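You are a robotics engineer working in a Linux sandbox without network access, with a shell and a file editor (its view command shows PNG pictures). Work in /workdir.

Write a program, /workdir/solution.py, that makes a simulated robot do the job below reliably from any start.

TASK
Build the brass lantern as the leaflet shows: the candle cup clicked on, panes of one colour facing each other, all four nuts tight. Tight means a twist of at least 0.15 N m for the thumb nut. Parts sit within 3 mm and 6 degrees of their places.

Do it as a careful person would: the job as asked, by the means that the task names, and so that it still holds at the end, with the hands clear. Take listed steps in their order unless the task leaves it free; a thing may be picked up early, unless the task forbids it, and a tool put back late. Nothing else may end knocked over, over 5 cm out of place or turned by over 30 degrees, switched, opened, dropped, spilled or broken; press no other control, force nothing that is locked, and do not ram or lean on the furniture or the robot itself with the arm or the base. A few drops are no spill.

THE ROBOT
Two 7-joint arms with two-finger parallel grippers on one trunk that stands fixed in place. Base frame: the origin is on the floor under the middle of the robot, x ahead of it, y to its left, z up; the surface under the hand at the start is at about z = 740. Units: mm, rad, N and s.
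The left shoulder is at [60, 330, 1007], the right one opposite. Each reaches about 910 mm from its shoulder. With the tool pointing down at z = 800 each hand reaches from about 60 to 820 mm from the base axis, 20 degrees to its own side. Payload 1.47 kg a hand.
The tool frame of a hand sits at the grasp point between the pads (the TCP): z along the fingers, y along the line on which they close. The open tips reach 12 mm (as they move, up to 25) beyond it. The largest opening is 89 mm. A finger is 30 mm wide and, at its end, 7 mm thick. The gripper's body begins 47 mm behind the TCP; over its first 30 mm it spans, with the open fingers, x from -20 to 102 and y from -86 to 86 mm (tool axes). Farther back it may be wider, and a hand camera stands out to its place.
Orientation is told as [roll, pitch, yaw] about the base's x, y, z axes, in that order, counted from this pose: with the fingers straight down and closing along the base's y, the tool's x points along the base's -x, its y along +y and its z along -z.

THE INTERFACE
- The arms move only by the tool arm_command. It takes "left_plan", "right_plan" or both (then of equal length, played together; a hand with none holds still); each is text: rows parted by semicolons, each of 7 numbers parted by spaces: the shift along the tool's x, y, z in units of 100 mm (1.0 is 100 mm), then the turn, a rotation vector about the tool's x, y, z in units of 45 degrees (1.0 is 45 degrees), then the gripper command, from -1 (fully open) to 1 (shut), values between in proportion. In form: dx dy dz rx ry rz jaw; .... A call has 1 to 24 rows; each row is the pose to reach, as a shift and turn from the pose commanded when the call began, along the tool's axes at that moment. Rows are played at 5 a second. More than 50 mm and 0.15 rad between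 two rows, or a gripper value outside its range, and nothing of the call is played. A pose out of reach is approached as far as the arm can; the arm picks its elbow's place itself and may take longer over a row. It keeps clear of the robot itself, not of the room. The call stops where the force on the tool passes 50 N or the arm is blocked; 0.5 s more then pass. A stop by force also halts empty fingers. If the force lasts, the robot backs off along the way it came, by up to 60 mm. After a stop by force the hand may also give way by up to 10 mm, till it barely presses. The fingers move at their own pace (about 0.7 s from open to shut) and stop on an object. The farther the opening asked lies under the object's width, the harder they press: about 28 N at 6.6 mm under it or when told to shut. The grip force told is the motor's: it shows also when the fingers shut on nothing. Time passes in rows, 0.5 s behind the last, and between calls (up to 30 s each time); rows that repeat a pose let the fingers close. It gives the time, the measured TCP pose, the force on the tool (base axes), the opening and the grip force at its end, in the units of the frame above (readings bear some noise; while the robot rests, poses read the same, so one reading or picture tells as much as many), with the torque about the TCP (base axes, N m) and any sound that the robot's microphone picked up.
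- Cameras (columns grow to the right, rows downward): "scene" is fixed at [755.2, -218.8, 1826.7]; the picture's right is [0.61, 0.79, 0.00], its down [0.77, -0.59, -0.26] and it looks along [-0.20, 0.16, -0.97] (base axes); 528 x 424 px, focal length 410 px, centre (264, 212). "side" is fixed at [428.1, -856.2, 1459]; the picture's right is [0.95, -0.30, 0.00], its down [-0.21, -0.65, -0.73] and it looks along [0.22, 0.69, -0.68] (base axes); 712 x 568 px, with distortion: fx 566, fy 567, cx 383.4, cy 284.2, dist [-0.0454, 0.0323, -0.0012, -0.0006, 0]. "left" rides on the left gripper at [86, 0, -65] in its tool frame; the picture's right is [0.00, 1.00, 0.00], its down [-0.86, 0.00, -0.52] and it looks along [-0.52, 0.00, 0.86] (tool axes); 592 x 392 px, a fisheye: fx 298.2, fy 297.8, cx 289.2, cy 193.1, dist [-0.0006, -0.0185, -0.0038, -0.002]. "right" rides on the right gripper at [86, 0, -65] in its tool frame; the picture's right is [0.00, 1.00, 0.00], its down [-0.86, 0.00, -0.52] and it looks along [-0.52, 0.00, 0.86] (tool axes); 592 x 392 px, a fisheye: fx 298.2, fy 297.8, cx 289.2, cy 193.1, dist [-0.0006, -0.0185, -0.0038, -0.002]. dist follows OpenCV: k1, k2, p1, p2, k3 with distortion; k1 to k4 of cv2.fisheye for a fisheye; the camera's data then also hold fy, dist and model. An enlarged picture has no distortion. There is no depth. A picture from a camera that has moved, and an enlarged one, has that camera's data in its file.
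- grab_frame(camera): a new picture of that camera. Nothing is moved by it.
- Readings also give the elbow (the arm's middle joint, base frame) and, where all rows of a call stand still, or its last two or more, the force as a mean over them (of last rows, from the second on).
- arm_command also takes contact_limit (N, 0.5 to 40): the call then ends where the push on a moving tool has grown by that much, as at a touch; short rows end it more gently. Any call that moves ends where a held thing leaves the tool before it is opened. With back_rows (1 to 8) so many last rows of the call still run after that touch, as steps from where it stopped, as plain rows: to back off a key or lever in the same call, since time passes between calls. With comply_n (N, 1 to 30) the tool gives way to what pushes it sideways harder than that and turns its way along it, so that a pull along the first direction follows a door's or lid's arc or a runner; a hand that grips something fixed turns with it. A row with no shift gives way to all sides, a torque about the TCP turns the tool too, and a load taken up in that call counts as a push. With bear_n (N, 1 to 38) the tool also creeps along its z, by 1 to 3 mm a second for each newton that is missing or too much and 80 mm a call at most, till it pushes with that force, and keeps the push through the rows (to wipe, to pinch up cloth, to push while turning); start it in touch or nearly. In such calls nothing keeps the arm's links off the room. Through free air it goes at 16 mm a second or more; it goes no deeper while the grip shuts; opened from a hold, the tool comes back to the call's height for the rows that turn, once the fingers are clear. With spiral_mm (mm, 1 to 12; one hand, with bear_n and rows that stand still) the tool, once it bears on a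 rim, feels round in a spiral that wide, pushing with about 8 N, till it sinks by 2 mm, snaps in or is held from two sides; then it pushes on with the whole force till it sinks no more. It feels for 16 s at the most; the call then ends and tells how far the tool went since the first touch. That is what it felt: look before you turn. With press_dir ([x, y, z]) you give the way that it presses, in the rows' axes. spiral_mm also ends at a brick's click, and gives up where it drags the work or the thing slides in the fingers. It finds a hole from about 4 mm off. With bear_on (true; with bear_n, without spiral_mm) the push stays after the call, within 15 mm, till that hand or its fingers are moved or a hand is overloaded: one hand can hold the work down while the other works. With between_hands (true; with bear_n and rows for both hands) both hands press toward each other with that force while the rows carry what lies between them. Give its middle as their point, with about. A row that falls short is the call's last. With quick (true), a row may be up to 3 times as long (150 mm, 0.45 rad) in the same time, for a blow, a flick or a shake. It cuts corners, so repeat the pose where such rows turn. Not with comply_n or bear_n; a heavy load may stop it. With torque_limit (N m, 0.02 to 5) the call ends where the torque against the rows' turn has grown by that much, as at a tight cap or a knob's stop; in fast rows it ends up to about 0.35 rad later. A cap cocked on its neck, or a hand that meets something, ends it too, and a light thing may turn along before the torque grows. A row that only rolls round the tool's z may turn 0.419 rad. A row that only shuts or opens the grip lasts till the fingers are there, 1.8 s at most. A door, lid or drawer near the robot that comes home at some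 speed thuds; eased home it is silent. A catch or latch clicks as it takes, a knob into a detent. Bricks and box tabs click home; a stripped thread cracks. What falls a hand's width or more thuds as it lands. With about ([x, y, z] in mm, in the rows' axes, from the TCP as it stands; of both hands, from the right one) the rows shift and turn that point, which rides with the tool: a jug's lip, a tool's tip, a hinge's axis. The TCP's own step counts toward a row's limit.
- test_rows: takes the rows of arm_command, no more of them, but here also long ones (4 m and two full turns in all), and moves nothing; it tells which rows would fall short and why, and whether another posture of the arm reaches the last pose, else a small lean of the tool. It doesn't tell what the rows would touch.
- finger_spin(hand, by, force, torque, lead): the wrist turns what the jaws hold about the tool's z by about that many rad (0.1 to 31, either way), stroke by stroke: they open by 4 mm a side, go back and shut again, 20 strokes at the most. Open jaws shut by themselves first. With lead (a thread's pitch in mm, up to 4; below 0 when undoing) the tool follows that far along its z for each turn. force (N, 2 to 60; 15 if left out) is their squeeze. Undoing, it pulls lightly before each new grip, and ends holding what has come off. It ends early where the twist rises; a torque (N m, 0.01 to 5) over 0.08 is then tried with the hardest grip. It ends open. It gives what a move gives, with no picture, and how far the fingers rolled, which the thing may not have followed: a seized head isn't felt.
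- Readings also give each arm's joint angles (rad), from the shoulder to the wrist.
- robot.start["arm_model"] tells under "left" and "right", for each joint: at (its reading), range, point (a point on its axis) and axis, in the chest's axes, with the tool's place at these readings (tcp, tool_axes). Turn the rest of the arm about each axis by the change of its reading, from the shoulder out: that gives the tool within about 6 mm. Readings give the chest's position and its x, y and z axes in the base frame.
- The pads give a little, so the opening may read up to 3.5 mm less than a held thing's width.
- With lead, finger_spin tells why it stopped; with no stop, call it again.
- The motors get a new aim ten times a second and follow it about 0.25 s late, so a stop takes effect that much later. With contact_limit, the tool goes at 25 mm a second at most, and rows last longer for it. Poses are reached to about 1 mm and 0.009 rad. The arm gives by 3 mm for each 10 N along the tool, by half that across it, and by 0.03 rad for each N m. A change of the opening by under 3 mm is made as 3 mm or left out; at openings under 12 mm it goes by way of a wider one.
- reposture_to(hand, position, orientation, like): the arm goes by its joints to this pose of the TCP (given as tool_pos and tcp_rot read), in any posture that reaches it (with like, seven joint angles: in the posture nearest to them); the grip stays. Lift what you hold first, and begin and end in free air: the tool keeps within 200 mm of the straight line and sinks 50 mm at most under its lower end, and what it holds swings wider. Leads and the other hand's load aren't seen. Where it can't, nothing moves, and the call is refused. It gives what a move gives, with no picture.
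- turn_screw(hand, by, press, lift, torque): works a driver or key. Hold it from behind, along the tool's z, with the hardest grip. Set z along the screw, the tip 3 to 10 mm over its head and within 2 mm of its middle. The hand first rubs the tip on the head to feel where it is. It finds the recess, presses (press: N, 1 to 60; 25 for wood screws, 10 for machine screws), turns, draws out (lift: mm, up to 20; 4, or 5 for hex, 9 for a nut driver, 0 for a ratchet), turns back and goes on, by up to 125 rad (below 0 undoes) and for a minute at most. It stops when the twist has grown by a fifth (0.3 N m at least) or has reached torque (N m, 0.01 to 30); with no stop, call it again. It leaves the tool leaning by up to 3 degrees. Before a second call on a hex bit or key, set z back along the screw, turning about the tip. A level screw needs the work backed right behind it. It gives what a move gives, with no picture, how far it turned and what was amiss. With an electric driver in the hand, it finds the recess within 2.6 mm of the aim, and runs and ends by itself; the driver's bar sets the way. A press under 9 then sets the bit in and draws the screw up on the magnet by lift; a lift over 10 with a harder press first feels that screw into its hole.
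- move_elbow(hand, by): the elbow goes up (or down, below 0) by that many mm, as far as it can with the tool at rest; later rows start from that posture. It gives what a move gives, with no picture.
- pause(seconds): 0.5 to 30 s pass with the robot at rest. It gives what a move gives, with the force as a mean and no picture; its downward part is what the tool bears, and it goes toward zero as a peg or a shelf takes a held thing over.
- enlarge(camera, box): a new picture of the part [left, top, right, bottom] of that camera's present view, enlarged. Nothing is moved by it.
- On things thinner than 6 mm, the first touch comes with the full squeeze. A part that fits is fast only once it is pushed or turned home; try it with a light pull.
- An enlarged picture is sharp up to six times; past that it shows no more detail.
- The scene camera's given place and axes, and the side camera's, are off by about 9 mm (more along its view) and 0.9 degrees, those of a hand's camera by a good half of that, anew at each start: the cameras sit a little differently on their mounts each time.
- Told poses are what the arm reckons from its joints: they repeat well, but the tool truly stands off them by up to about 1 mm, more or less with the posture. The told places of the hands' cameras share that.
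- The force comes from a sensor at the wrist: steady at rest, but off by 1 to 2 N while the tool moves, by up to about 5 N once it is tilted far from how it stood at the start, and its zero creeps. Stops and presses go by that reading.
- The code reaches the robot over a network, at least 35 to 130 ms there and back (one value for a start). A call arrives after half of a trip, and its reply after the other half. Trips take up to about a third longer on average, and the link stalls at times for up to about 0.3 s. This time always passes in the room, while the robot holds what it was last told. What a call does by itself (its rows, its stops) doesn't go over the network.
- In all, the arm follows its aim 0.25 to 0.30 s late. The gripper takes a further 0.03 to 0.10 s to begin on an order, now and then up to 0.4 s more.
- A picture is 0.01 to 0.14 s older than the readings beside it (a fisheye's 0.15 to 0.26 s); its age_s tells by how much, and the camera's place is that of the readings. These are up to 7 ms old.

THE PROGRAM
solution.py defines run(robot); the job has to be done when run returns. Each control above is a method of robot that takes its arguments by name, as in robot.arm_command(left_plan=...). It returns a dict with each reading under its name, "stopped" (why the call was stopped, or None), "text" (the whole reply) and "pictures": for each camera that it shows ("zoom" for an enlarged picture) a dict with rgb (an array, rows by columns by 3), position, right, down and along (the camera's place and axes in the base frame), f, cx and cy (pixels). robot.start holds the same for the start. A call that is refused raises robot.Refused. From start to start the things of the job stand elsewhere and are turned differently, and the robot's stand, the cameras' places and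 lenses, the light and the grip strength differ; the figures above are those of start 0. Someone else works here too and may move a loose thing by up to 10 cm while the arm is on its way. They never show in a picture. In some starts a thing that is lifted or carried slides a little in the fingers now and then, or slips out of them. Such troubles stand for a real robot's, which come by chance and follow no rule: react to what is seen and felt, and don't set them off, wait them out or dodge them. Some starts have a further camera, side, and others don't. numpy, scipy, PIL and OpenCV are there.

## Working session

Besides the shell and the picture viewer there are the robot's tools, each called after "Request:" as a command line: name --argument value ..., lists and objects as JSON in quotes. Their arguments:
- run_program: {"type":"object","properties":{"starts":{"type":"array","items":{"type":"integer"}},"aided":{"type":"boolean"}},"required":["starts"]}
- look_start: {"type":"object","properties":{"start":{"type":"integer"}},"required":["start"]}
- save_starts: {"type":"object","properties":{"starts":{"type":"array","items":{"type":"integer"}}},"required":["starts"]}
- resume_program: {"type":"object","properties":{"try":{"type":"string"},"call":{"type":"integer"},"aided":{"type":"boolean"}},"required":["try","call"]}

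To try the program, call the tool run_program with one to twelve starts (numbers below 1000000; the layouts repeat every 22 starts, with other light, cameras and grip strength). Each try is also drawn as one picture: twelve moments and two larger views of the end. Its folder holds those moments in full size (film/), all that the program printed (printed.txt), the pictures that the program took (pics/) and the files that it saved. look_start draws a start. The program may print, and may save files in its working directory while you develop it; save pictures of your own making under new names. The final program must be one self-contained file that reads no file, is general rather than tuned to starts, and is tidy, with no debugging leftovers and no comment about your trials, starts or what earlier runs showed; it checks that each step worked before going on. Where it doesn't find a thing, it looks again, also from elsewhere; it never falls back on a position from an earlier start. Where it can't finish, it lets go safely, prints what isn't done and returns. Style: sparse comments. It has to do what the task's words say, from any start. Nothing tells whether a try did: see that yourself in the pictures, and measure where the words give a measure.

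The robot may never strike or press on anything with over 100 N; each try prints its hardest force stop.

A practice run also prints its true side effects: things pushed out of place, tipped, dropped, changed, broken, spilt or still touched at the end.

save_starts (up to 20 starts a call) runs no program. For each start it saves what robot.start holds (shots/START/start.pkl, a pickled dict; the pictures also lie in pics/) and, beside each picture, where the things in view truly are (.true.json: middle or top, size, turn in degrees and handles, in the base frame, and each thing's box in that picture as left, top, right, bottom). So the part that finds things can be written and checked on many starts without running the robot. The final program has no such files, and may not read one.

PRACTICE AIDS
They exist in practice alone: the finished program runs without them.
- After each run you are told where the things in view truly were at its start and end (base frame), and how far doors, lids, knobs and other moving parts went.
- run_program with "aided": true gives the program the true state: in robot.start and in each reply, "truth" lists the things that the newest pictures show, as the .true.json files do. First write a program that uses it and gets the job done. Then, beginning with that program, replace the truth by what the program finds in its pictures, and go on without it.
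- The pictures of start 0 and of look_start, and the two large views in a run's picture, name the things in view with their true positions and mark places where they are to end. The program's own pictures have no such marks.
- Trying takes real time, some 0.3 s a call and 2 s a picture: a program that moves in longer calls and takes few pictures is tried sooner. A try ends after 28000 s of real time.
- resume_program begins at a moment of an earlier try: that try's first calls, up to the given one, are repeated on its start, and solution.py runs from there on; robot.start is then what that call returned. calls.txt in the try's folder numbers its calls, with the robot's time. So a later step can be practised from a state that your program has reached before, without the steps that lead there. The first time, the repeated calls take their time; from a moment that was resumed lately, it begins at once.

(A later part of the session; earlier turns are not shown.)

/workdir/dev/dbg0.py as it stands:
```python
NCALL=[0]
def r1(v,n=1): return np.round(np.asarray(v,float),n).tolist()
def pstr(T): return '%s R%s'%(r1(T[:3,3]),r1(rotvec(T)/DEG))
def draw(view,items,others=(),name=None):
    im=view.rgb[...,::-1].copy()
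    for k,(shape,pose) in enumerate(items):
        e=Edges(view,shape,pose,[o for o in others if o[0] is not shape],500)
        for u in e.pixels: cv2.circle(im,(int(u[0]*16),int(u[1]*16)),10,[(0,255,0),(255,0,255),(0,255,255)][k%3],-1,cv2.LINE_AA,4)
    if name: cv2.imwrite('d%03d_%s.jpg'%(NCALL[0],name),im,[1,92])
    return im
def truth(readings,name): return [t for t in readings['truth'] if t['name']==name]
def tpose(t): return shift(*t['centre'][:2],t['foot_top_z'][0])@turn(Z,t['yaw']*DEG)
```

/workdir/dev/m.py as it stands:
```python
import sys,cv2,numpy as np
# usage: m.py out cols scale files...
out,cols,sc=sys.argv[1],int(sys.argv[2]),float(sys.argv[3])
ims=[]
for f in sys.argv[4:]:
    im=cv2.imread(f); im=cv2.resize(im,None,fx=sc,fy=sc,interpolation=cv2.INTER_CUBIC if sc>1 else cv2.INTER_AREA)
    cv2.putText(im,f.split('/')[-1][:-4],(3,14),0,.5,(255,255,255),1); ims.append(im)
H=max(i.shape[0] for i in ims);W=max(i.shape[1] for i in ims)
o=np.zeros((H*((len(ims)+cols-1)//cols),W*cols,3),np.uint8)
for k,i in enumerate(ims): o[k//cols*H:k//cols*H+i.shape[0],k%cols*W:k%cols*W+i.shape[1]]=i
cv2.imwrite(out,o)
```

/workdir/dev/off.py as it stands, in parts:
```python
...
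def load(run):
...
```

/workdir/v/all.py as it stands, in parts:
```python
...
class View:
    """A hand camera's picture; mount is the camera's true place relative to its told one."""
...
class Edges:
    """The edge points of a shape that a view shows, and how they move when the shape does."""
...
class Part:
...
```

```bash
cd /workdir/runs; for s in 1 0 6 3; do echo "== $s"; awk '/saved foot/{f=1} f' 008_start$s/log.txt | grep -E "lantern|load|alone|sight|contact_limit': (5|30)|lower" | sed -E 's/ q\[[^]]*\]//; s/arm_c //; s/\{.contact_limit.: //; s/tilt 0 z.*//' | cut -c1-170 | tail -32; done
```

```text
== 1
  sight cup [544.8, -154.7, 750.5] R[0.2, -0.1, 0.0] scores [0.67] truth d[0.7, 0.3, 2.0] yaw 163.0 
  lantern [568.5, -0.4, 741.4] R[0.2, -0.1, 43.8] score 0.70 step [0.2, -0.3, 0.8] [0.26, -0.02, 0.05] truth d[0.2, 0.6, 0.6] yaw 44.0 
  lantern [570.0, -0.8, 742.4] R[-0.2, -0.4, 43.9] score 0.65 step [0.9, 0.2, 1.0] [-0.02, -0.48, 0.03] truth d[0.5, 0.0, 1.4] yaw 44.0 
  load score 0.71 step [-0.54, 0.04, 0.05] [-0.34, -0.22, 0.0] doubt [0.09, 0.05, 0.09] [0.21, 0.26, 0.0]
     alone 0.80 bottom diff [0.1, 0.01, -0.09] ry -0.02
     alone 0.58 bottom diff [-0.28, -0.16, -0.05] ry 0.58
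  lantern [568.3, -0.9, 741.0] R[0.2, -0.1, 43.8] score 0.78 step [-0.3, -0.3, -0.4] [0.24, -0.05, -0.01] truth d[0.5, 0.0, 1.4] yaw 44.0 
  load score 0.77 step [0.04, -0.02, -0.02] [-0.22, -0.1, 0.0] doubt [0.18, 0.06, 0.21] [0.22, 0.28, 0.0]
  #50 126s/194 r n9 5} -> [568.9, -1.3, 806.4] F[-0.2, -0.3, 0.1] T[0.03, -0.04, -0.01] op26.9/28.0 ['stopped in row 8']
  lower -> 1.470295418414377 4.1s
  #51 130s/200 r n15 30} -> [570.2, -0.5, 799.3] F[2.0, 0.7, -0.5] T[-0.05, -0.04, 0.05] op26.9/27.8 ['heard: snap', 'stopped in row 1']
  sight candle [606.0, -162.6, 749.9] R[0.2, -0.6, 0.0] scores [0.72] truth d[0.7, 0.2, 0.9] yaw 133.0 
  lantern [568.3, 0.1, 741.1] R[0.3, -0.1, 43.8] score 0.69 step [0.2, 1.2, 0.1] [0.28, -0.0, -0.02] truth d[0.1, -0.4, 1.0] yaw 44.0 
  lantern [569.8, -1.0, 742.4] R[-0.2, -0.4, 43.8] score 0.67 step [0.9, -0.5, 1.3] [-0.0, -0.43, 0.02] truth d[0.3, 0.6, 1.1] yaw 44.0 
  load score 0.63 step [1.12, -0.03, -0.9] [-0.45, 0.92, 0.0] doubt [0.1, 0.06, 0.12] [0.15, 0.18, 0.0]
     alone 0.37 bottom diff [1.76, 0.01, -1.81] ry 3.48
     alone 0.88 bottom diff [0.01, -0.32, -0.12] ry -0.01
  lantern [568.3, -0.8, 741.1] R[0.2, -0.1, 43.8] score 0.75 step [0.0, -0.7, -0.0] [0.25, -0.03, -0.0] truth d[0.3, 0.6, 1.1] yaw 44.0 
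  load score 0.60 step [0.26, 0.03, -0.2] [-0.18, 0.23, 0.0] doubt [0.36, 0.05, 0.39] [0.13, 0.26, 0.0]
  #67 156s/250 r n10 5} -> [567.2, -2.7, 836.6] F[-0.3, 0.5, 0.5] T[-0.07, -0.13, 0.0] op20.8/27.7 ['stopped in row 1']
  lower -> -0.38126851852842236 7.5s
  sight post [650.9, -242.5, 750.2] R[-0.0, -0.3, 90.1] scores [0.73] truth d[0.7, 0.3, 1.2] yaw -90.0 
  lantern [568.5, -0.2, 741.0] R[0.1, -0.1, 43.9] score 0.66 step [0.2, 0.9, -0.1] [0.14, -0.03, 0.05] truth d[0.3, -0.3, 1.1] yaw 44.0 
  lantern [569.7, -1.1, 742.2] R[-0.2, -0.4, 43.8] score 0.65 step [0.8, -0.6, 1.2] [0.0, -0.4, -0.05] truth d[0.4, 0.5, 1.0] yaw 44.0 
  load score 0.65 step [-2.34, 0.05, 0.75] [-0.28, 0.89, -0.11] doubt [0.09, 0.04, 0.11] [0.06, 0.09, 0.25]
     alone 0.66 bottom diff [0.69, -0.04, -1.27] ry -0.46
     alone 0.66 bottom diff [0.41, -0.52, -1.0] ry 0.20
  #80 176s/290 r n12 5} -> [571.2, 70.2, 962.6] F[-0.8, -1.9, -1.0] T[-0.14, -0.03, -0.01] op18.1/27.3 ['stopped in row 7']
  lower -> 89.62523303877771 9.1s
== 0
  sight cup [530.3, -258.2, 749.9] R[0.0, 0.0, -0.0] scores [0.75] truth d[-0.7, -0.2, 1.4] yaw -16.0 
  lantern [567.8, -36.9, 740.6] R[-0.0, -0.1, 49.3] score 0.65 step [0.2, 0.2, 0.1] [-0.01, -0.07, 0.01] truth d[-0.5, -1.1, 0.4] yaw 139.0 
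  lantern [568.3, -36.2, 740.5] R[-0.1, 0.0, 49.4] score 0.64 step [0.6, 0.7, -0.1] [-0.05, -0.01, 0.11] truth d[-0.3, -0.8, 0.6] yaw 139.0 
  load score 0.61 step [-0.92, 0.03, 0.04] [0.05, 0.31, 0.0] doubt [0.08, 0.06, 0.08] [0.21, 0.25, 0.0]
     alone 0.60 bottom diff [-0.21, -0.02, 0.22] ry -0.07
     alone 0.64 bottom diff [-0.05, -0.01, -0.11] ry -0.15
  lantern [567.5, -36.8, 740.5] R[0.0, -0.1, 49.3] score 0.69 step [-0.2, -0.1, -0.0] [0.05, -0.04, 0.0] truth d[-0.3, -0.8, 0.6] yaw 139.0 
  load score 0.60 step [-0.18, -0.02, 0.23] [-0.05, -0.08, 0.0] doubt [0.2, 0.06, 0.19] [0.23, 0.29, 0.0]
  #50 130s/211 r n9 5} -> [568.4, -35.8, 803.2] F[0.4, -0.4, 0.1] T[0.08, 0.05, 0.01] op26.8/28.1 ['stopped in row 9']
  lower -> 1.5258320924131317 6.8s
  #51 132s/217 r n15 30} -> [569.2, -35.5, 798.9] F[0.8, -0.3, -0.7] T[0.05, 0.06, 0.01] op26.8/27.5 ['heard: snap', 'stopped in row 1']
  sight candle [611.5, -229.2, 749.3] R[-0.1, -0.4, -0.0] scores [0.6] truth d[-0.7, -0.2, 0.3] yaw 161.0 
  lantern [567.8, -37.0, 740.4] R[0.0, -0.0, 49.3] score 0.61 step [0.3, -0.1, -0.1] [0.02, -0.04, -0.03] truth d[-0.6, -0.9, 0.5] yaw 139.0 
  lantern [568.3, -36.3, 740.5] R[-0.0, 0.0, 49.4] score 0.59 step [0.6, 0.8, 0.1] [-0.04, -0.01, 0.13] truth d[-0.3, -1.1, 0.4] yaw 139.0 
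  load score 0.57 step [-1.23, 0.15, -0.43] [0.56, 0.05, 0.0] doubt [0.13, 0.05, 0.12] [0.17, 0.19, 0.0]
     alone 0.54 bottom diff [0.18, 0.13, 0.01] ry 0.20
     alone 0.72 bottom diff [-0.64, 0.3, 0.89] ry -0.93
  lantern [567.3, -37.0, 740.4] R[-0.0, -0.0, 49.3] score 0.64 step [-0.4, 0.1, -0.0] [-0.0, -0.01, 0.06] truth d[-0.3, -1.1, 0.4] yaw 139.0 
  load score 0.41 step [-0.01, 0.09, -3.04] [-0.01, 2.74, 0.0] doubt [0.49, 0.08, 0.45] [0.18, 0.34, 0.0]
  #67 160s/267 r n10 5} -> [567.4, -36.4, 851.7] F[0.5, -0.2, 0.0] T[0.07, 0.04, 0.01] op20.9/27.8 ['stopped in row 4']
  lower -> 17.619428460216586 5.2s
== 6
  lantern [575.6, 58.9, 740.8] R[0.0, -0.1, -2.6] score 0.59 step [0.2, 0.5, -0.0] [0.03, -0.07, 0.07] truth d[-0.7, 0.4, 0.8] yaw 177.0 
  load score 0.61 step [-1.75, -0.12, -0.14] [-0.28, -0.27, 0.0] doubt [0.13, 0.06, 0.12] [0.18, 0.18, 0.0]
     alone 0.33 bottom diff [3.95, -0.11, -4.45] ry 2.36
     alone 0.86 bottom diff [-0.04, -0.13, 0.12] ry -0.16
  lantern [574.9, 58.3, 740.9] R[0.1, 0.0, -2.6] score 0.61 step [-0.4, -0.2, 0.1] [0.08, 0.01, 0.02] truth d[-0.7, 0.4, 0.8] yaw 177.0 
  load score 0.34 step [0.77, -0.13, -3.41] [-0.27, 2.6, 0.0] doubt [0.59, 0.08, 0.51] [0.18, 0.39, 0.0]
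  #67 159s/263 r n10 5} -> [576.1, 59.4, 838.0] F[1.6, 2.1, 0.7] T[0.14, -0.15, 0.0] op20.9/27.4 ['stopped in row 1']
  lower -> 3.4631190014932702 7.1s
  sight post [641.6, -142.5, 749.5] R[0.0, -0.1, 3.2] scores [0.57] truth d[-0.5, 0.5, 0.5] yaw -87.0 
  lantern [574.6, 58.6, 740.6] R[-0.1, -0.0, -2.6] score 0.63 step [-0.3, 0.5, -0.3] [-0.06, -0.03, -0.0] truth d[-1.1, 0.1, 0.9] yaw 177.0 
  lantern [575.4, 59.0, 740.8] R[0.0, -0.0, -2.6] score 0.60 step [0.8, 0.2, 0.2] [0.04, -0.05, 0.05] truth d[-1.4, 0.7, 0.6] yaw 177.0 
  load score 0.58 step [-1.7, 0.11, 0.95] [0.39, 0.27, -0.01] doubt [0.14, 0.05, 0.14] [0.11, 0.11, 0.25]
     alone 0.47 bottom diff [0.53, -0.1, -0.54] ry -0.10
     alone 0.66 bottom diff [0.53, 0.37, -0.64] ry 0.27
  #80 184s/318 r n12 5} -> [623.6, 106.5, 871.8] F[0.2, 0.5, 0.7] T[0.08, -0.1, 0.03] op18.0/28.3 ['stopped in row 1']
  lower -> -0.7113545374501467 22.9s
  sight post [637.5, -76.6, 749.7] R[-0.0, -0.0, 93.3] scores [0.79] truth d[-0.5, 0.3, 0.7] yaw -87.0 
  lantern [574.7, 58.5, 740.7] R[0.0, -0.1, -2.7] score 0.63 step [-0.0, -0.2, 0.1] [0.0, -0.09, -0.08] truth d[-1.4, 0.7, 0.6] yaw 177.0 
  lantern [575.4, 58.5, 740.3] R[0.1, -0.0, -2.5] score 0.61 step [0.9, -0.1, -0.4] [0.05, -0.02, 0.2] truth d[-1.5, 0.5, 0.7] yaw 177.0 
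  load score 0.61 step [-1.15, 0.1, 0.02] [0.35, 0.32, 0.07] doubt [0.11, 0.04, 0.11] [0.06, 0.11, 0.26]
     alone 0.57 bottom diff [0.25, -0.02, -0.39] ry -0.16
     alone 0.64 bottom diff [0.26, 0.49, -0.3] ry 0.18
  #93 208s/366 r n12 5} -> [621.8, 6.6, 871.5] F[-0.6, 0.2, 0.8] T[-0.02, -0.04, 0.01] op18.0/27.9 ['stopped in row 1']
  lower -> -0.34921947817246757 18.5s
  sight post [711.4, -138.7, 749.6] R[-0.0, -0.0, 3.3] scores [0.7] truth d[-0.6, 0.3, 0.6] yaw -87.0 
  lantern [574.7, 58.5, 740.0] R[0.1, 0.1, -2.6] score 0.59 step [0.4, -0.1, -0.7] [0.1, 0.08, 0.07] truth d[-1.5, 0.5, 0.7] yaw 177.0 
  lantern [575.7, 57.8, 740.0] R[0.1, -0.0, -2.7] score 0.61 step [0.8, -0.7, 0.0] [0.06, -0.04, -0.07] truth d[-1.1, 0.3, -0.0] yaw 177.0 
  load score 0.55 step [-2.05, 0.01, 0.03] [-0.29, 0.37, 0.1] doubt [0.13, 0.05, 0.1] [0.06, 0.12, 0.25]
     alone 0.45 bottom diff [0.25, -0.04, -0.5] ry -0.26
     alone 0.62 bottom diff [0.35, -0.18, -0.12] ry 0.15
  #107 233s/421 r n12 5} -> [527.2, 110.3, 915.0] F[0.0, -1.1, -0.2] T[-0.08, -0.04, -0.02] op18.0/28.3 ['stopped in row 8']
  lower -> 43.74247623591306 16.6s
== 3
     alone 0.60 bottom diff [0.06, -0.14, -0.16] ry -0.23
  lantern [569.0, 17.0, 741.1] R[-0.0, -0.2, 40.0] score 0.69 step [-0.6, -0.1, -0.1] [0.04, -0.23, 0.01] truth d[0.3, -1.0, 1.2] yaw -140.0 
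  load score 0.74 step [-0.21, 0.05, 0.2] [0.02, 0.01, 0.0] doubt [0.18, 0.06, 0.21] [0.21, 0.26, 0.0]
  #50 132s/216 r n9 5} -> [571.0, 19.7, 807.1] F[-0.1, 0.3, 0.2] T[-0.04, 0.0, 0.0] op26.7/25.9 ['stopped in row 9']
  lower -> 1.5105358615283713 6.4s
  #51 135s/224 r n15 30} -> [572.2, 21.0, 799.5] F[-1.1, -0.3, 0.9] T[0.08, -0.11, 0.0] op26.7/26.0 ['heard: snap', 'stopped in row 1']
  sight candle [567.2, -150.3, 749.9] R[0.2, -0.7, 0.0] scores [0.74] truth d[0.8, -0.4, 0.9] yaw -119.0 
  lantern [569.5, 17.3, 740.7] R[0.0, -0.3, 39.9] score 0.66 step [0.7, 0.3, -0.3] [0.1, -0.23, -0.05] truth d[-0.5, -1.1, 1.1] yaw -140.0 
  lantern [569.8, 18.2, 740.5] R[0.0, -0.1, 40.2] score 0.65 step [0.7, 1.0, -0.3] [0.02, -0.06, 0.3] truth d[0.0, -0.9, 0.7] yaw -140.0 
  load score 0.65 step [-2.37, 0.11, 0.84] [0.47, 0.9, 0.0] doubt [0.13, 0.06, 0.13] [0.15, 0.18, 0.0]
     alone 0.37 bottom diff [3.29, -0.04, -5.34] ry 1.57
     alone 0.82 bottom diff [-0.27, 0.21, 0.07] ry -1.93
  lantern [569.5, 17.3, 740.9] R[0.0, -0.3, 39.9] score 0.72 step [0.2, 0.0, 0.1] [0.11, -0.27, 0.01] truth d[0.0, -0.9, 0.7] yaw -140.0 
  load score 0.48 step [-0.29, 0.04, -2.89] [0.14, 2.63, 0.0] doubt [0.43, 0.07, 0.4] [0.15, 0.32, 0.0]
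  #67 162s/275 r n10 5} -> [571.7, 20.3, 838.8] F[1.3, 2.5, 0.3] T[0.15, -0.12, -0.01] op20.8/25.9 ['stopped in row 1']
  lower -> 2.9707569401180365 6.2s
  sight post [651.0, -193.3, 750.0] R[-0.0, -0.3, -0.1] scores [0.81] truth d[0.7, -0.3, 1.0] yaw -90.0 
  lantern [569.4, 17.6, 741.0] R[0.0, -0.3, 39.9] score 0.67 step [0.1, 0.3, 0.1] [0.13, -0.23, -0.02] truth d[-0.0, -0.9, 0.9] yaw -140.0 
  lantern [569.7, 18.1, 740.6] R[-0.0, -0.0, 40.2] score 0.68 step [0.7, 0.7, -0.4] [0.01, -0.05, 0.31] truth d[-0.0, -0.7, 1.0] yaw -140.0 
  load score 0.70 step [-0.69, 0.14, -0.03] [0.44, 0.15, 0.23] doubt [0.09, 0.04, 0.11] [0.06, 0.09, 0.23]
     alone 0.68 bottom diff [-0.28, 0.05, 0.4] ry 0.10
     alone 0.73 bottom diff [-0.28, 0.5, 0.51] ry -0.19
  #80 188s/322 r n12 5} -> [574.2, 87.9, 872.6] F[-0.7, 1.9, 0.4] T[0.1, -0.06, 0.0] op18.2/26.1 ['stopped in row 1']
  lower -> 0.5355403416945457 16.1s
  sight post [651.1, -127.5, 750.1] R[-0.3, -0.2, 89.8] scores [0.79] truth d[0.8, -0.5, 1.1] yaw -90.0 
  lantern [569.9, 17.7, 740.7] R[0.1, -0.3, 39.9] score 0.66 step [0.7, 0.1, -0.3] [0.22, -0.22, -0.04] truth d[-0.0, -0.7, 1.0] yaw -140.0 
  lantern [569.7, 17.9, 740.4] R[0.0, -0.1, 40.3] score 0.67 step [0.2, 0.6, -0.2] [0.06, -0.04, 0.39] truth d[0.5, -0.7, 0.7] yaw -140.0 
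  load score 0.72 step [-0.47, 0.16, 0.62] [0.47, -0.13, 0.14] doubt [0.11, 0.04, 0.13] [0.07, 0.09, 0.24]
     alone 0.66 bottom diff [-0.08, 0.02, 0.21] ry 0.08
     alone 0.77 bottom diff [-0.36, 0.61, 0.79] ry -0.19
  #93 208s/364 r n12 5} -> [638.6, 10.5, 998.7] F[-0.7, 0.7, -0.3] T[-0.01, -0.06, -0.01] op18.2/25.7 ['stopped in row 6']
  lower -> 126.4367445489685 5.6s
```

View /workdir/runs/008_start3/film.png

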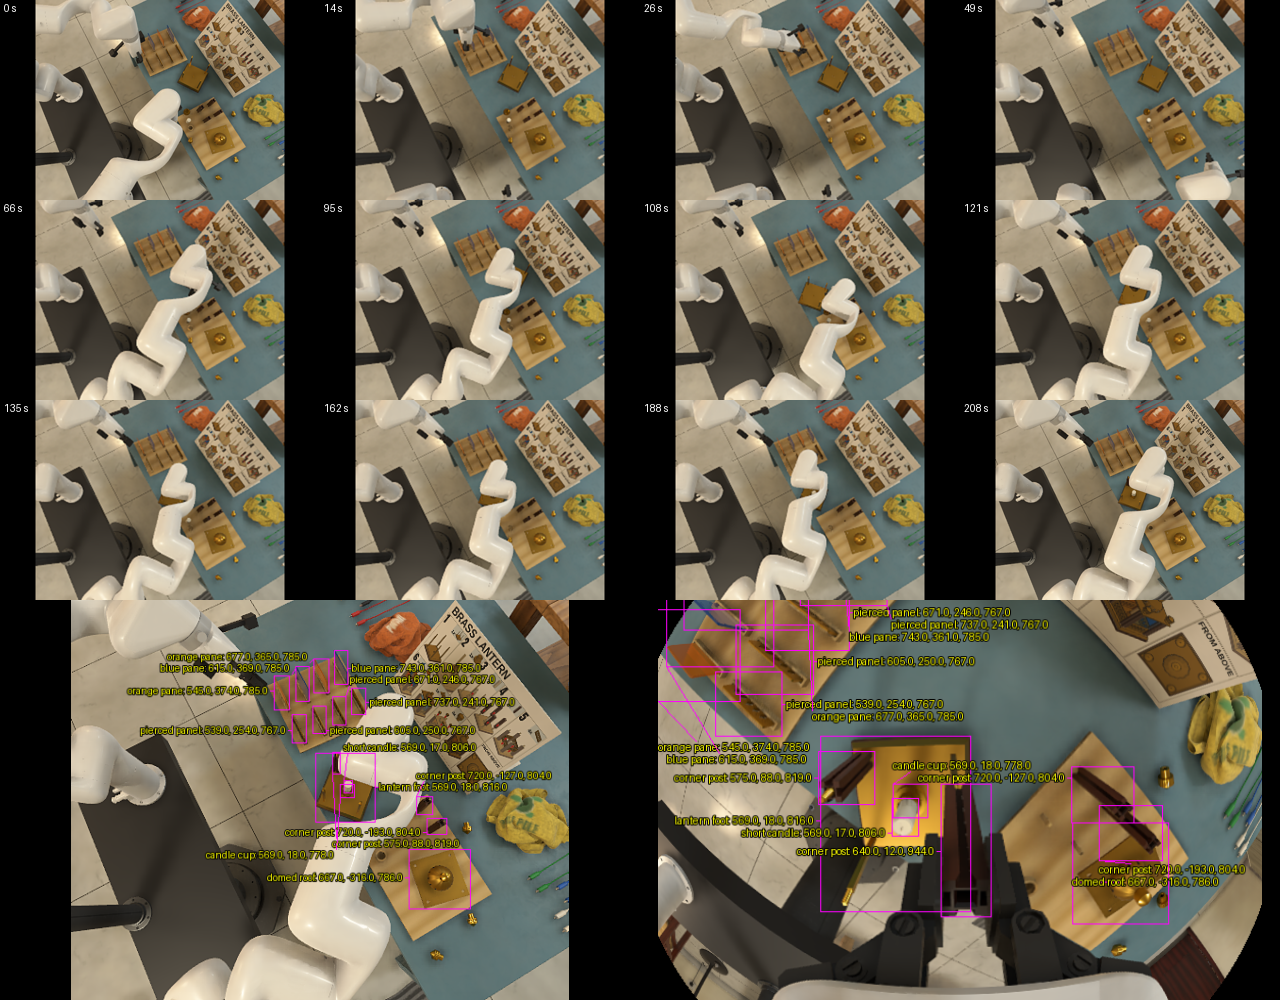

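```bash
cd /workdir; ls runs/008_start3/film shots/3/pics; grep -E "^nut" runs/008_start3/log.txt; python3 - <<'E'
import cv2,glob,numpy as np
fs=sorted(glob.glob('runs/008_start3/film/*'))
ims=[cv2.resize(cv2.imread(f)[180:424,230:470],None,fx=2,fy=2,interpolation=cv2.INTER_CUBIC) for f in ['shots/3/pics/000_scene.png']+fs[:2]]
cv2.imwrite('v/a.png',np.hstack(ims))
E
```

```text
runs/008_start3/film:
00_0s.png
01_14s.png
02_26s.png
03_49s.png
04_66s.png
05_95s.png
06_108s.png
07_121s.png
08_135s.png
09_162s.png
10_188s.png
11_208s.png

shots/3/pics:
000_left.json
000_left.png
000_left.true.json
000_right.json
000_right.png
000_right.true.json
000_scene.json
000_scene.png
000_scene.true.json
000_side.json
000_side.png
000_side.true.json
nut brass [684.3, -449.6, 751.9] 0.75 tilt 90
nut brass [553.2, -477.4, 751.7] 0.66 tilt 90
nut brass [810.4, -240.4, 753.8] 0.64 tilt 145
nut brass [522.6, -248.8, 762.1] 0.62 tilt 89Traceback (most recent call last):
  File "<stdin>", line 4, in <module>
    return _nx.concatenate(arrs, 1, dtype=dtype, casting=casting)
           ~~~~~~~~~~~~~~~^^^^^^^^^^^^^^^^^^^^^^^^^^^^^^^^^^^^^^^
ValueError: all the input array dimensions except for the concatenation axis must match exactly, but along dimension 0, the array at index 0 has size 488 and the array at index 1 has size 440
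```

View /workdir/v/a.png

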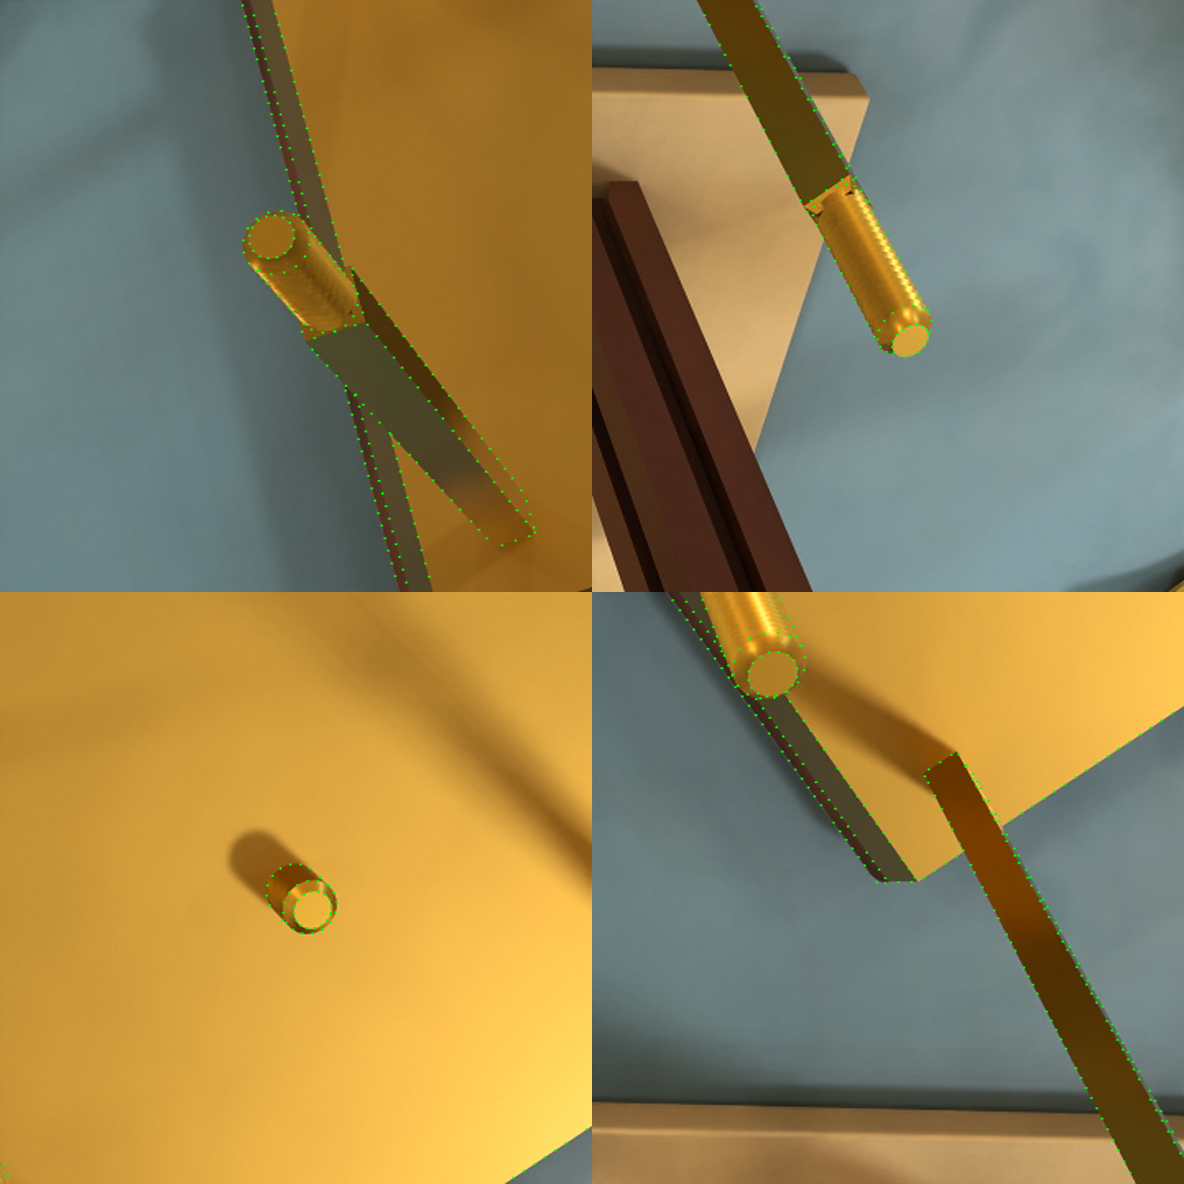

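```bash
cd /workdir; python3 - <<'E'
import cv2,glob,numpy as np
fs=sorted(glob.glob('runs/008_start3/film/*'))
ims=[cv2.resize(cv2.imread(f)[160:390,290:450],None,fx=2,fy=2,interpolation=cv2.INTER_CUBIC) for f in [fs[i] for i in (0,1,2,3,5,7,9,11)]]
cv2.imwrite('v/a.png',np.vstack([np.hstack(ims[:4]),np.hstack(ims[4:])]))
E
```

```text
(no output)
```

View /workdir/v/a.png

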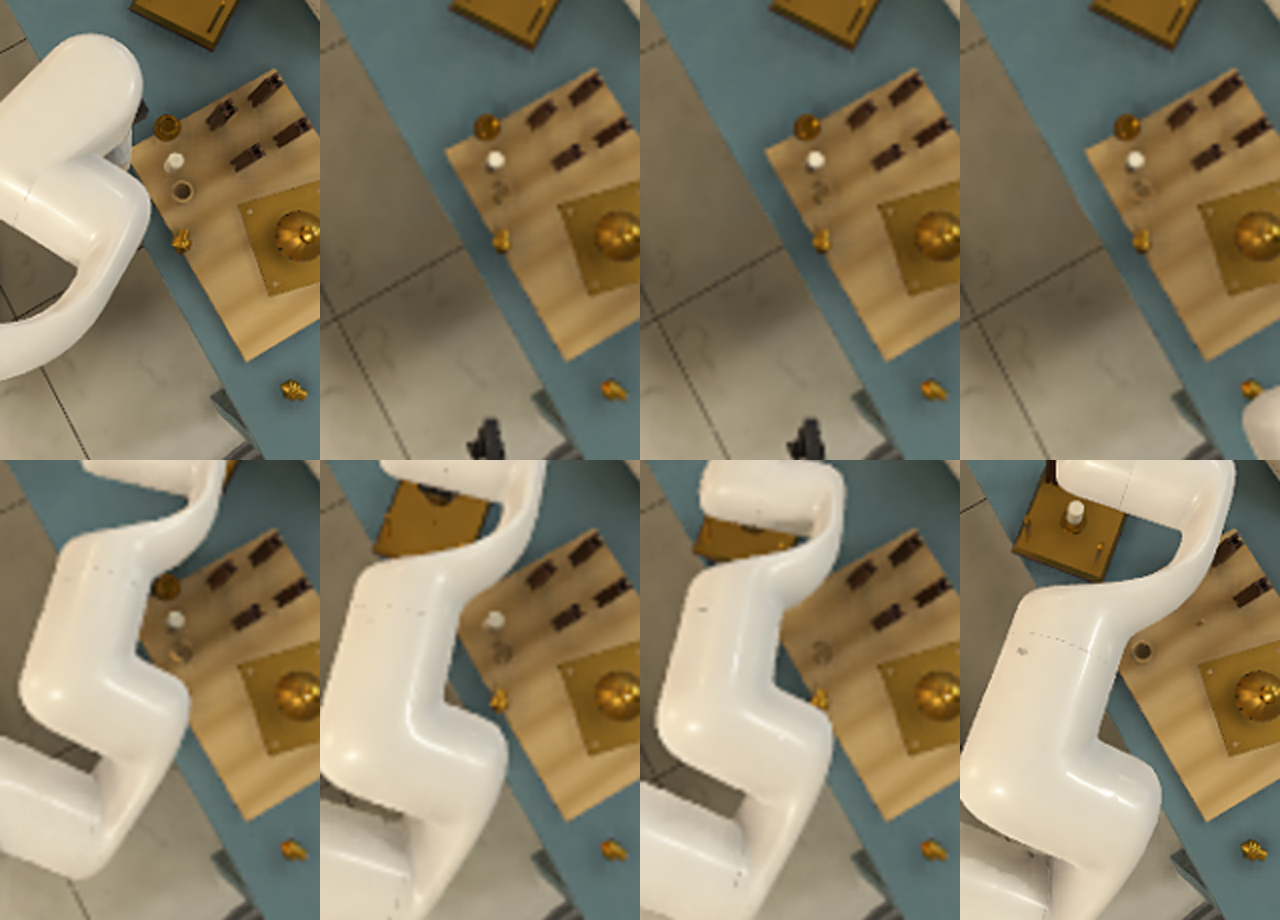

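```bash
cd /workdir; awk '/saved 1 /{f=1} f' runs/008_start3/log.txt | grep -E "#|plan" | head -30 | sed -E 's/ q\[[^]]*\]//; s/arm_c //; s/\{.contact_limit.: //' | cut -c1-150; awk '/saved 1 /{f=1} f' runs/008_start1/log.txt | grep -E "#|plan|sight" | head -30 | sed -E 's/ q\[[^]]*\]//; s/arm_c //; s/\{.contact_limit.: //' | cut -c1-150; ls runs/008_start1/*load* runs/008_start0/*load*; python3 dev/m.py v/a.png 3 0.85 runs/008_start0/d062_load0.jpg runs/008_start0/d062_load1.jpg runs/008_start0/d065_load0.jpg runs/008_start1/d078_load0.jpg runs/008_start1/d078_load1.jpg runs/008_start1/d078_lantern.jpg
```

```text
  plan right post [650.8, -192.8, 804.6] ('cost 0.04', '[-1.0, 0.0, 107.1] R[179.8, 0.0, 7.9]', 32, 'pick', [134.69, 0.83, -0.26], [0.09, 0.0, -1.0], 
  #70 168s/282 r n12  -> [645.4, -194.1, 911.7] F[-0.2, 0.2, -0.1] T[-0.03, -0.03, -0.01] op31.7/0.0 
  #72 170s/284 r n2  -> [646.6, -193.4, 897.5] F[-0.5, 0.3, 0.1] T[-0.04, -0.07, -0.02] op31.7/0.1 
  #73 172s/287 r n8 4} -> [649.8, -193.9, 857.7] F[-0.3, 0.2, -0.1] T[-0.04, -0.05, -0.01] op31.7/0.0 
  #74 174s/290 r n1  -> [649.8, -193.4, 857.7] F[-1.1, 1.2, 0.0] T[0.02, 0.02, 0.0] op18.2/25.8 
  #75 175s/293 r n3  -> [650.3, -193.5, 892.5] F[-0.6, -0.2, -0.7] T[0.01, -0.08, -0.01] op18.2/26.0 ['heard: thud, thud']
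  #76 179s/302 r n16  -> [575.5, 87.3, 1013.3] F[-0.2, 0.5, -0.3] T[-0.08, -0.03, -0.01] op18.2/26.4 
  #79 181s/309 r n2  -> [575.7, 88.5, 1006.4] F[-0.1, 0.4, -0.2] T[-0.06, -0.02, 0.01] op18.2/26.3 
  #80 188s/322 r n12 5} -> [574.2, 87.9, 872.6] F[-0.7, 1.9, 0.4] T[0.1, -0.06, 0.0] op18.2/26.1 ['stopped in row 1']
  #81 189s/324 r n1  -> [574.0, 87.1, 872.6] F[0.0, 0.2, -0.2] T[-0.03, 0.0, 0.0] op32.3/0.1 
  #82 191s/327 r n5  -> [574.6, 87.5, 931.7] F[-0.1, 0.3, -0.1] T[-0.04, -0.02, 0.01] op32.3/0.0 
  plan right post [651.1, -127.1, 804.8] ('cost 0.07', '[0.0, 1.9, 106.9] R[122.0, -122.0, 10.7]', 32, 'pick', [135.96, 0.74, -0.43], [0.18, -0.0, -0.
  #83 194s/331 r n12  -> [638.6, -128.5, 911.6] F[-0.2, 0.2, -0.1] T[-0.04, -0.04, 0.0] op32.3/0.0 
  #85 195s/334 r n2  -> [640.9, -128.0, 897.6] F[-0.2, 0.3, 0.0] T[-0.05, -0.04, -0.01] op32.3/0.0 
  #86 198s/340 r n8 4} -> [647.8, -128.9, 858.0] F[-0.4, 0.1, 0.0] T[-0.03, -0.05, 0.0] op32.3/0.1 
  #87 199s/343 r n1  -> [647.6, -128.2, 858.1] F[-0.6, 1.5, 0.1] T[0.08, -0.03, 0.01] op18.2/25.7 
  #88 200s/346 r n3  -> [648.3, -128.5, 892.8] F[-0.3, 0.2, -0.2] T[-0.04, -0.04, -0.01] op18.2/25.8 
  #89 204s/354 r n15  -> [638.3, 9.6, 1014.2] F[-0.4, 0.5, 0.0] T[-0.07, -0.06, -0.02] op18.2/25.7 
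  #92 206s/360 r n2  -> [639.2, 9.5, 1007.9] F[-0.4, 0.3, -0.2] T[-0.05, -0.07, -0.01] op18.2/26.1 
  #93 208s/364 r n12 5} -> [638.6, 10.5, 998.7] F[-0.7, 0.7, -0.3] T[-0.01, -0.06, -0.01] op18.2/25.7 ['stopped in row 6']
  plan right post [650.7, -243.7, 805.8] ('cost 0.02', '[0.0, 1.0, 107.1] R[124.7, -124.7, 5.4]', 32, 'pick', [143.47, 0.82, -0.18], [0.09, 0.0, -1.0]
  #70 162s/260 r n12  -> [645.0, -244.0, 912.2] F[-0.1, 0.1, -0.4] T[0.0, -0.02, 0.0] op31.5/0.1 
  sight post [650.9, -242.5, 750.2] R[-0.0, -0.3, 90.1] scores [0.73] truth d[0.7, 0.3, 1.2] yaw -90.0 tilt 0 z[749.0, 859.0]
  #72 163s/263 r n2  -> [646.5, -242.5, 896.9] F[-0.4, -0.3, -0.5] T[0.05, -0.08, 0.0] op31.5/0.1 
  #73 165s/267 r n8 4} -> [649.4, -242.4, 857.4] F[-0.2, -0.1, -0.1] T[0.02, -0.05, 0.0] op31.5/0.0 
  #74 166s/269 r n1  -> [649.3, -242.7, 857.1] F[0.0, -0.7, -0.2] T[-0.05, -0.07, -0.01] op18.1/28.3 
  #75 168s/272 r n3  -> [649.4, -242.2, 892.7] F[-0.1, -0.2, -0.7] T[0.03, -0.03, -0.01] op18.1/27.9 
  #76 171s/278 r n16  -> [569.5, 69.6, 1013.9] F[-0.2, 0.0, -0.7] T[0.02, -0.04, -0.01] op18.1/28.4 
  #79 173s/284 r n2  -> [571.6, 72.2, 1008.0] F[-0.2, 0.0, -0.6] T[0.02, -0.05, -0.01] op18.1/28.1 
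  #80 176s/290 r n12 5} -> [571.2, 70.2, 962.6] F[-0.8, -1.9, -1.0] T[-0.14, -0.03, -0.01] op18.1/27.3 ['stopped in row 7']
runs/008_start0/d045_load0.jpg
runs/008_start0/d045_load1.jpg
runs/008_start0/d048_load0.jpg
runs/008_start0/d062_load0.jpg
runs/008_start0/d062_load1.jpg
runs/008_start0/d065_load0.jpg
runs/008_start1/d045_load0.jpg
runs/008_start1/d045_load1.jpg
runs/008_start1/d048_load0.jpg
runs/008_start1/d062_load0.jpg
runs/008_start1/d062_load1.jpg
runs/008_start1/d065_load0.jpg
runs/008_start1/d078_load0.jpg
runs/008_start1/d078_load1.jpg
```

View /workdir/v/a.png

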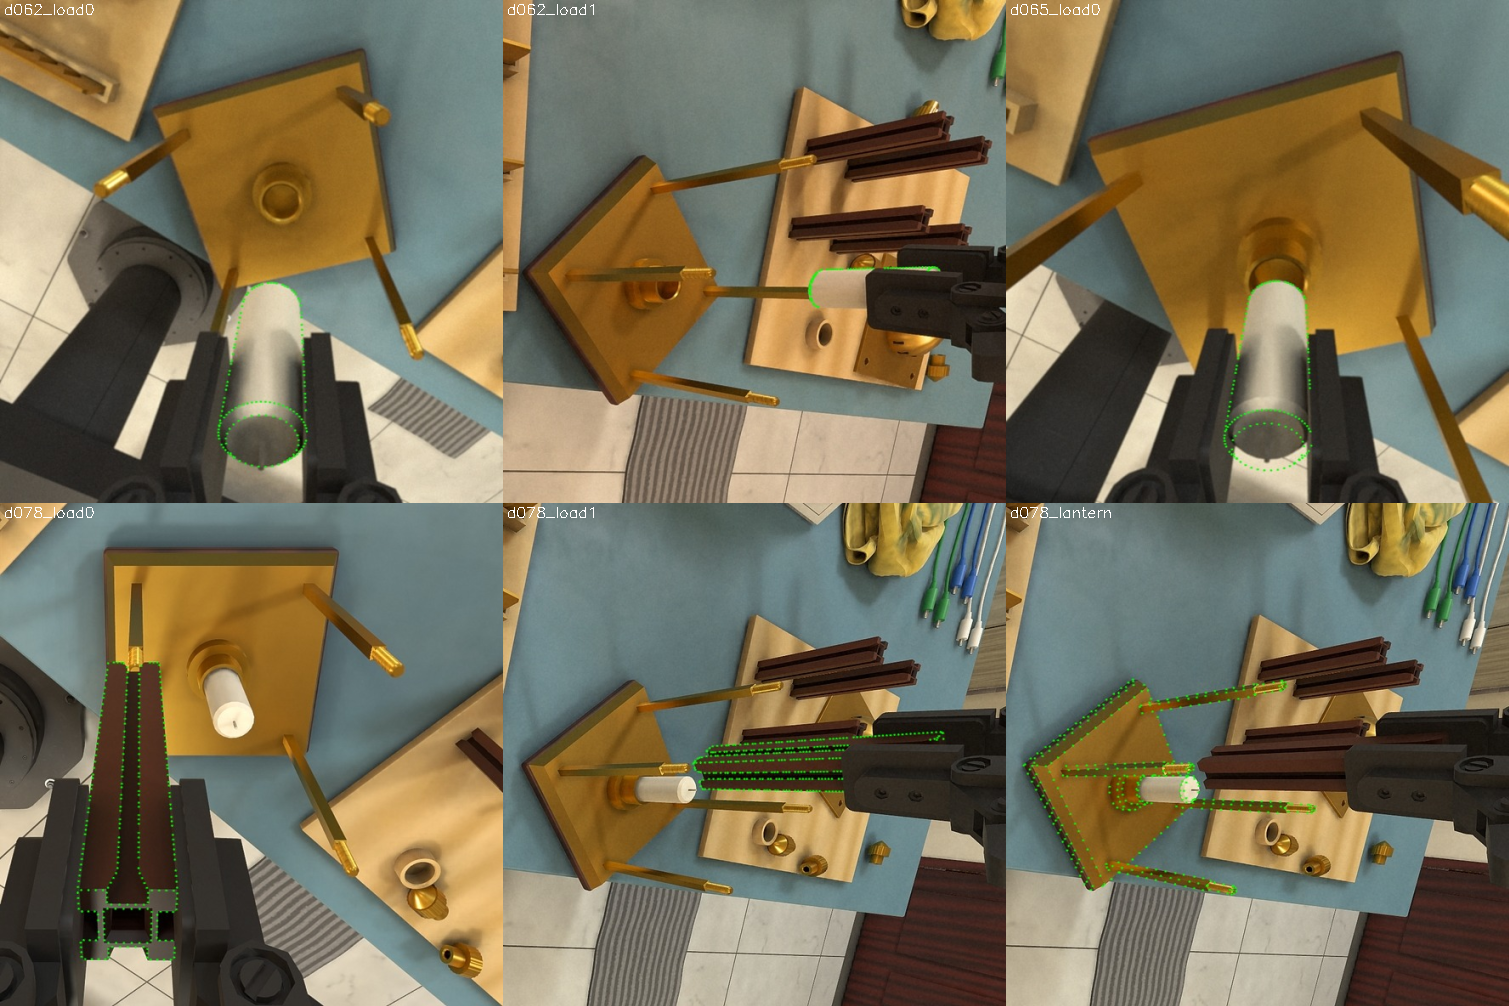

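```bash
cd /workdir; ls runs/008_start0/pics | grep png | tr '\n' ' '; cat runs/008_start0/pics/061_zoom.json; cat >> dev/off.py <<'E'
import json
def state(run,tag):
    st=pickle.load(open(f'/workdir/runs/{run}/st_{tag}.pkl','rb')); parts=[]
    for k,c,T,s in st['parts']: p=Part(k,c,T); p.seat=s; parts.append(p)
    return parts,{d['name']:d for d in st['hands']}
def pic(run,n,hand,opening=89):
    f=glob.glob(f'/workdir/runs/{run}/pics/{n:03d}_*.png')[0]; d=json.load(open(f[:-3]+'json')); d['rgb']=cv2.imread(f)[...,::-1].copy()
    for k in('position','right','down','along','dist'):
        if k in d: d[k]=np.array(d[k])
    return View(d,hand['mount'],opening,hand['table'])
def draw2(view,items,size=None,others=()):
    im=view.rgb[...,::-1].copy()
    for k,(shape,pose) in enumerate(items):
        for u in Edges(view,shape,pose,others,500).pixels: cv2.circle(im,(int(u[0]*16),int(u[1]*16)),10,[(0,255,0),(255,0,255)][k%2],-1,cv2.LINE_AA,4)
    return cv2.resize(im,(size,size*im.shape[0]//im.shape[1]),interpolation=cv2.INTER_AREA) if size else im
E
python3 dev/m.py v/a.png 3 0.85 runs/008_start0/pics/054_zoom.png runs/008_start1/pics/054_zoom.png runs/008_start3/pics/054_zoom.png runs/008_start0/pics/065_zoom.png runs/008_start1/pics/065_zoom.png runs/008_start3/pics/065_zoom.png 2>&1 | tail -1
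```

```text
000_left.png 000_right.png 000_scene.png 000_side.png 008_left.png 010_left.png 013_left.png 016_left.png 018_left.png 022_right.png 025_right.png 027_right.png 030_right.png 032_right.png 035_right.png 038_zoom.png 047_right.png 049_zoom.png 057_zoom.png 059_zoom.png 063_zoom.png 071_zoom.png 079_zoom.png 080_zoom.png 083_zoom.png cat: runs/008_start0/pics/061_zoom.json: No such file or directory
```

```bash
cd /workdir; for s in 1 3 6; do ls runs/008_start$s/pics | grep zoom.png | tr '\n' ' '; echo; done; cat runs/008_start0/pics/079_zoom.json; echo; python3 dev/m.py v/a.png 3 0.85 runs/008_start0/pics/071_zoom.png  runs/008_start0/pics/079_zoom.png runs/008_start0/pics/083_zoom.png $(for s in 1 3 6; do ls runs/008_start$s/pics/*zoom.png | sed -n 6p; done)
```

```text
038_zoom.png 049_zoom.png 057_zoom.png 059_zoom.png 063_zoom.png 071_zoom.png 079_zoom.png 080_zoom.png 083_zoom.png 090_zoom.png 097_zoom.png 098_zoom.png 
038_zoom.png 050_zoom.png 057_zoom.png 060_zoom.png 064_zoom.png 072_zoom.png 080_zoom.png 081_zoom.png 084_zoom.png 091_zoom.png 098_zoom.png 099_zoom.png 106_zoom.png 113_zoom.png 114_zoom.png 
038_zoom.png 049_zoom.png 057_zoom.png 059_zoom.png 063_zoom.png 072_zoom.png 079_zoom.png 080_zoom.png 083_zoom.png 090_zoom.png 097_zoom.png 098_zoom.png 105_zoom.png 112_zoom.png 113_zoom.png 120_zoom.png 127_zoom.png 129_zoom.png 
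{"position": [631.8, 7.2, 1039.3], "right": [0.5675, -0.8234, -0.0], "down": [-0.7389, -0.5092, 0.4413], "along": [-0.3634, -0.2503, -0.8974], "f": 488.8, "cx": 343.7, "cy": 313.2, "age_s": 0.242}
```

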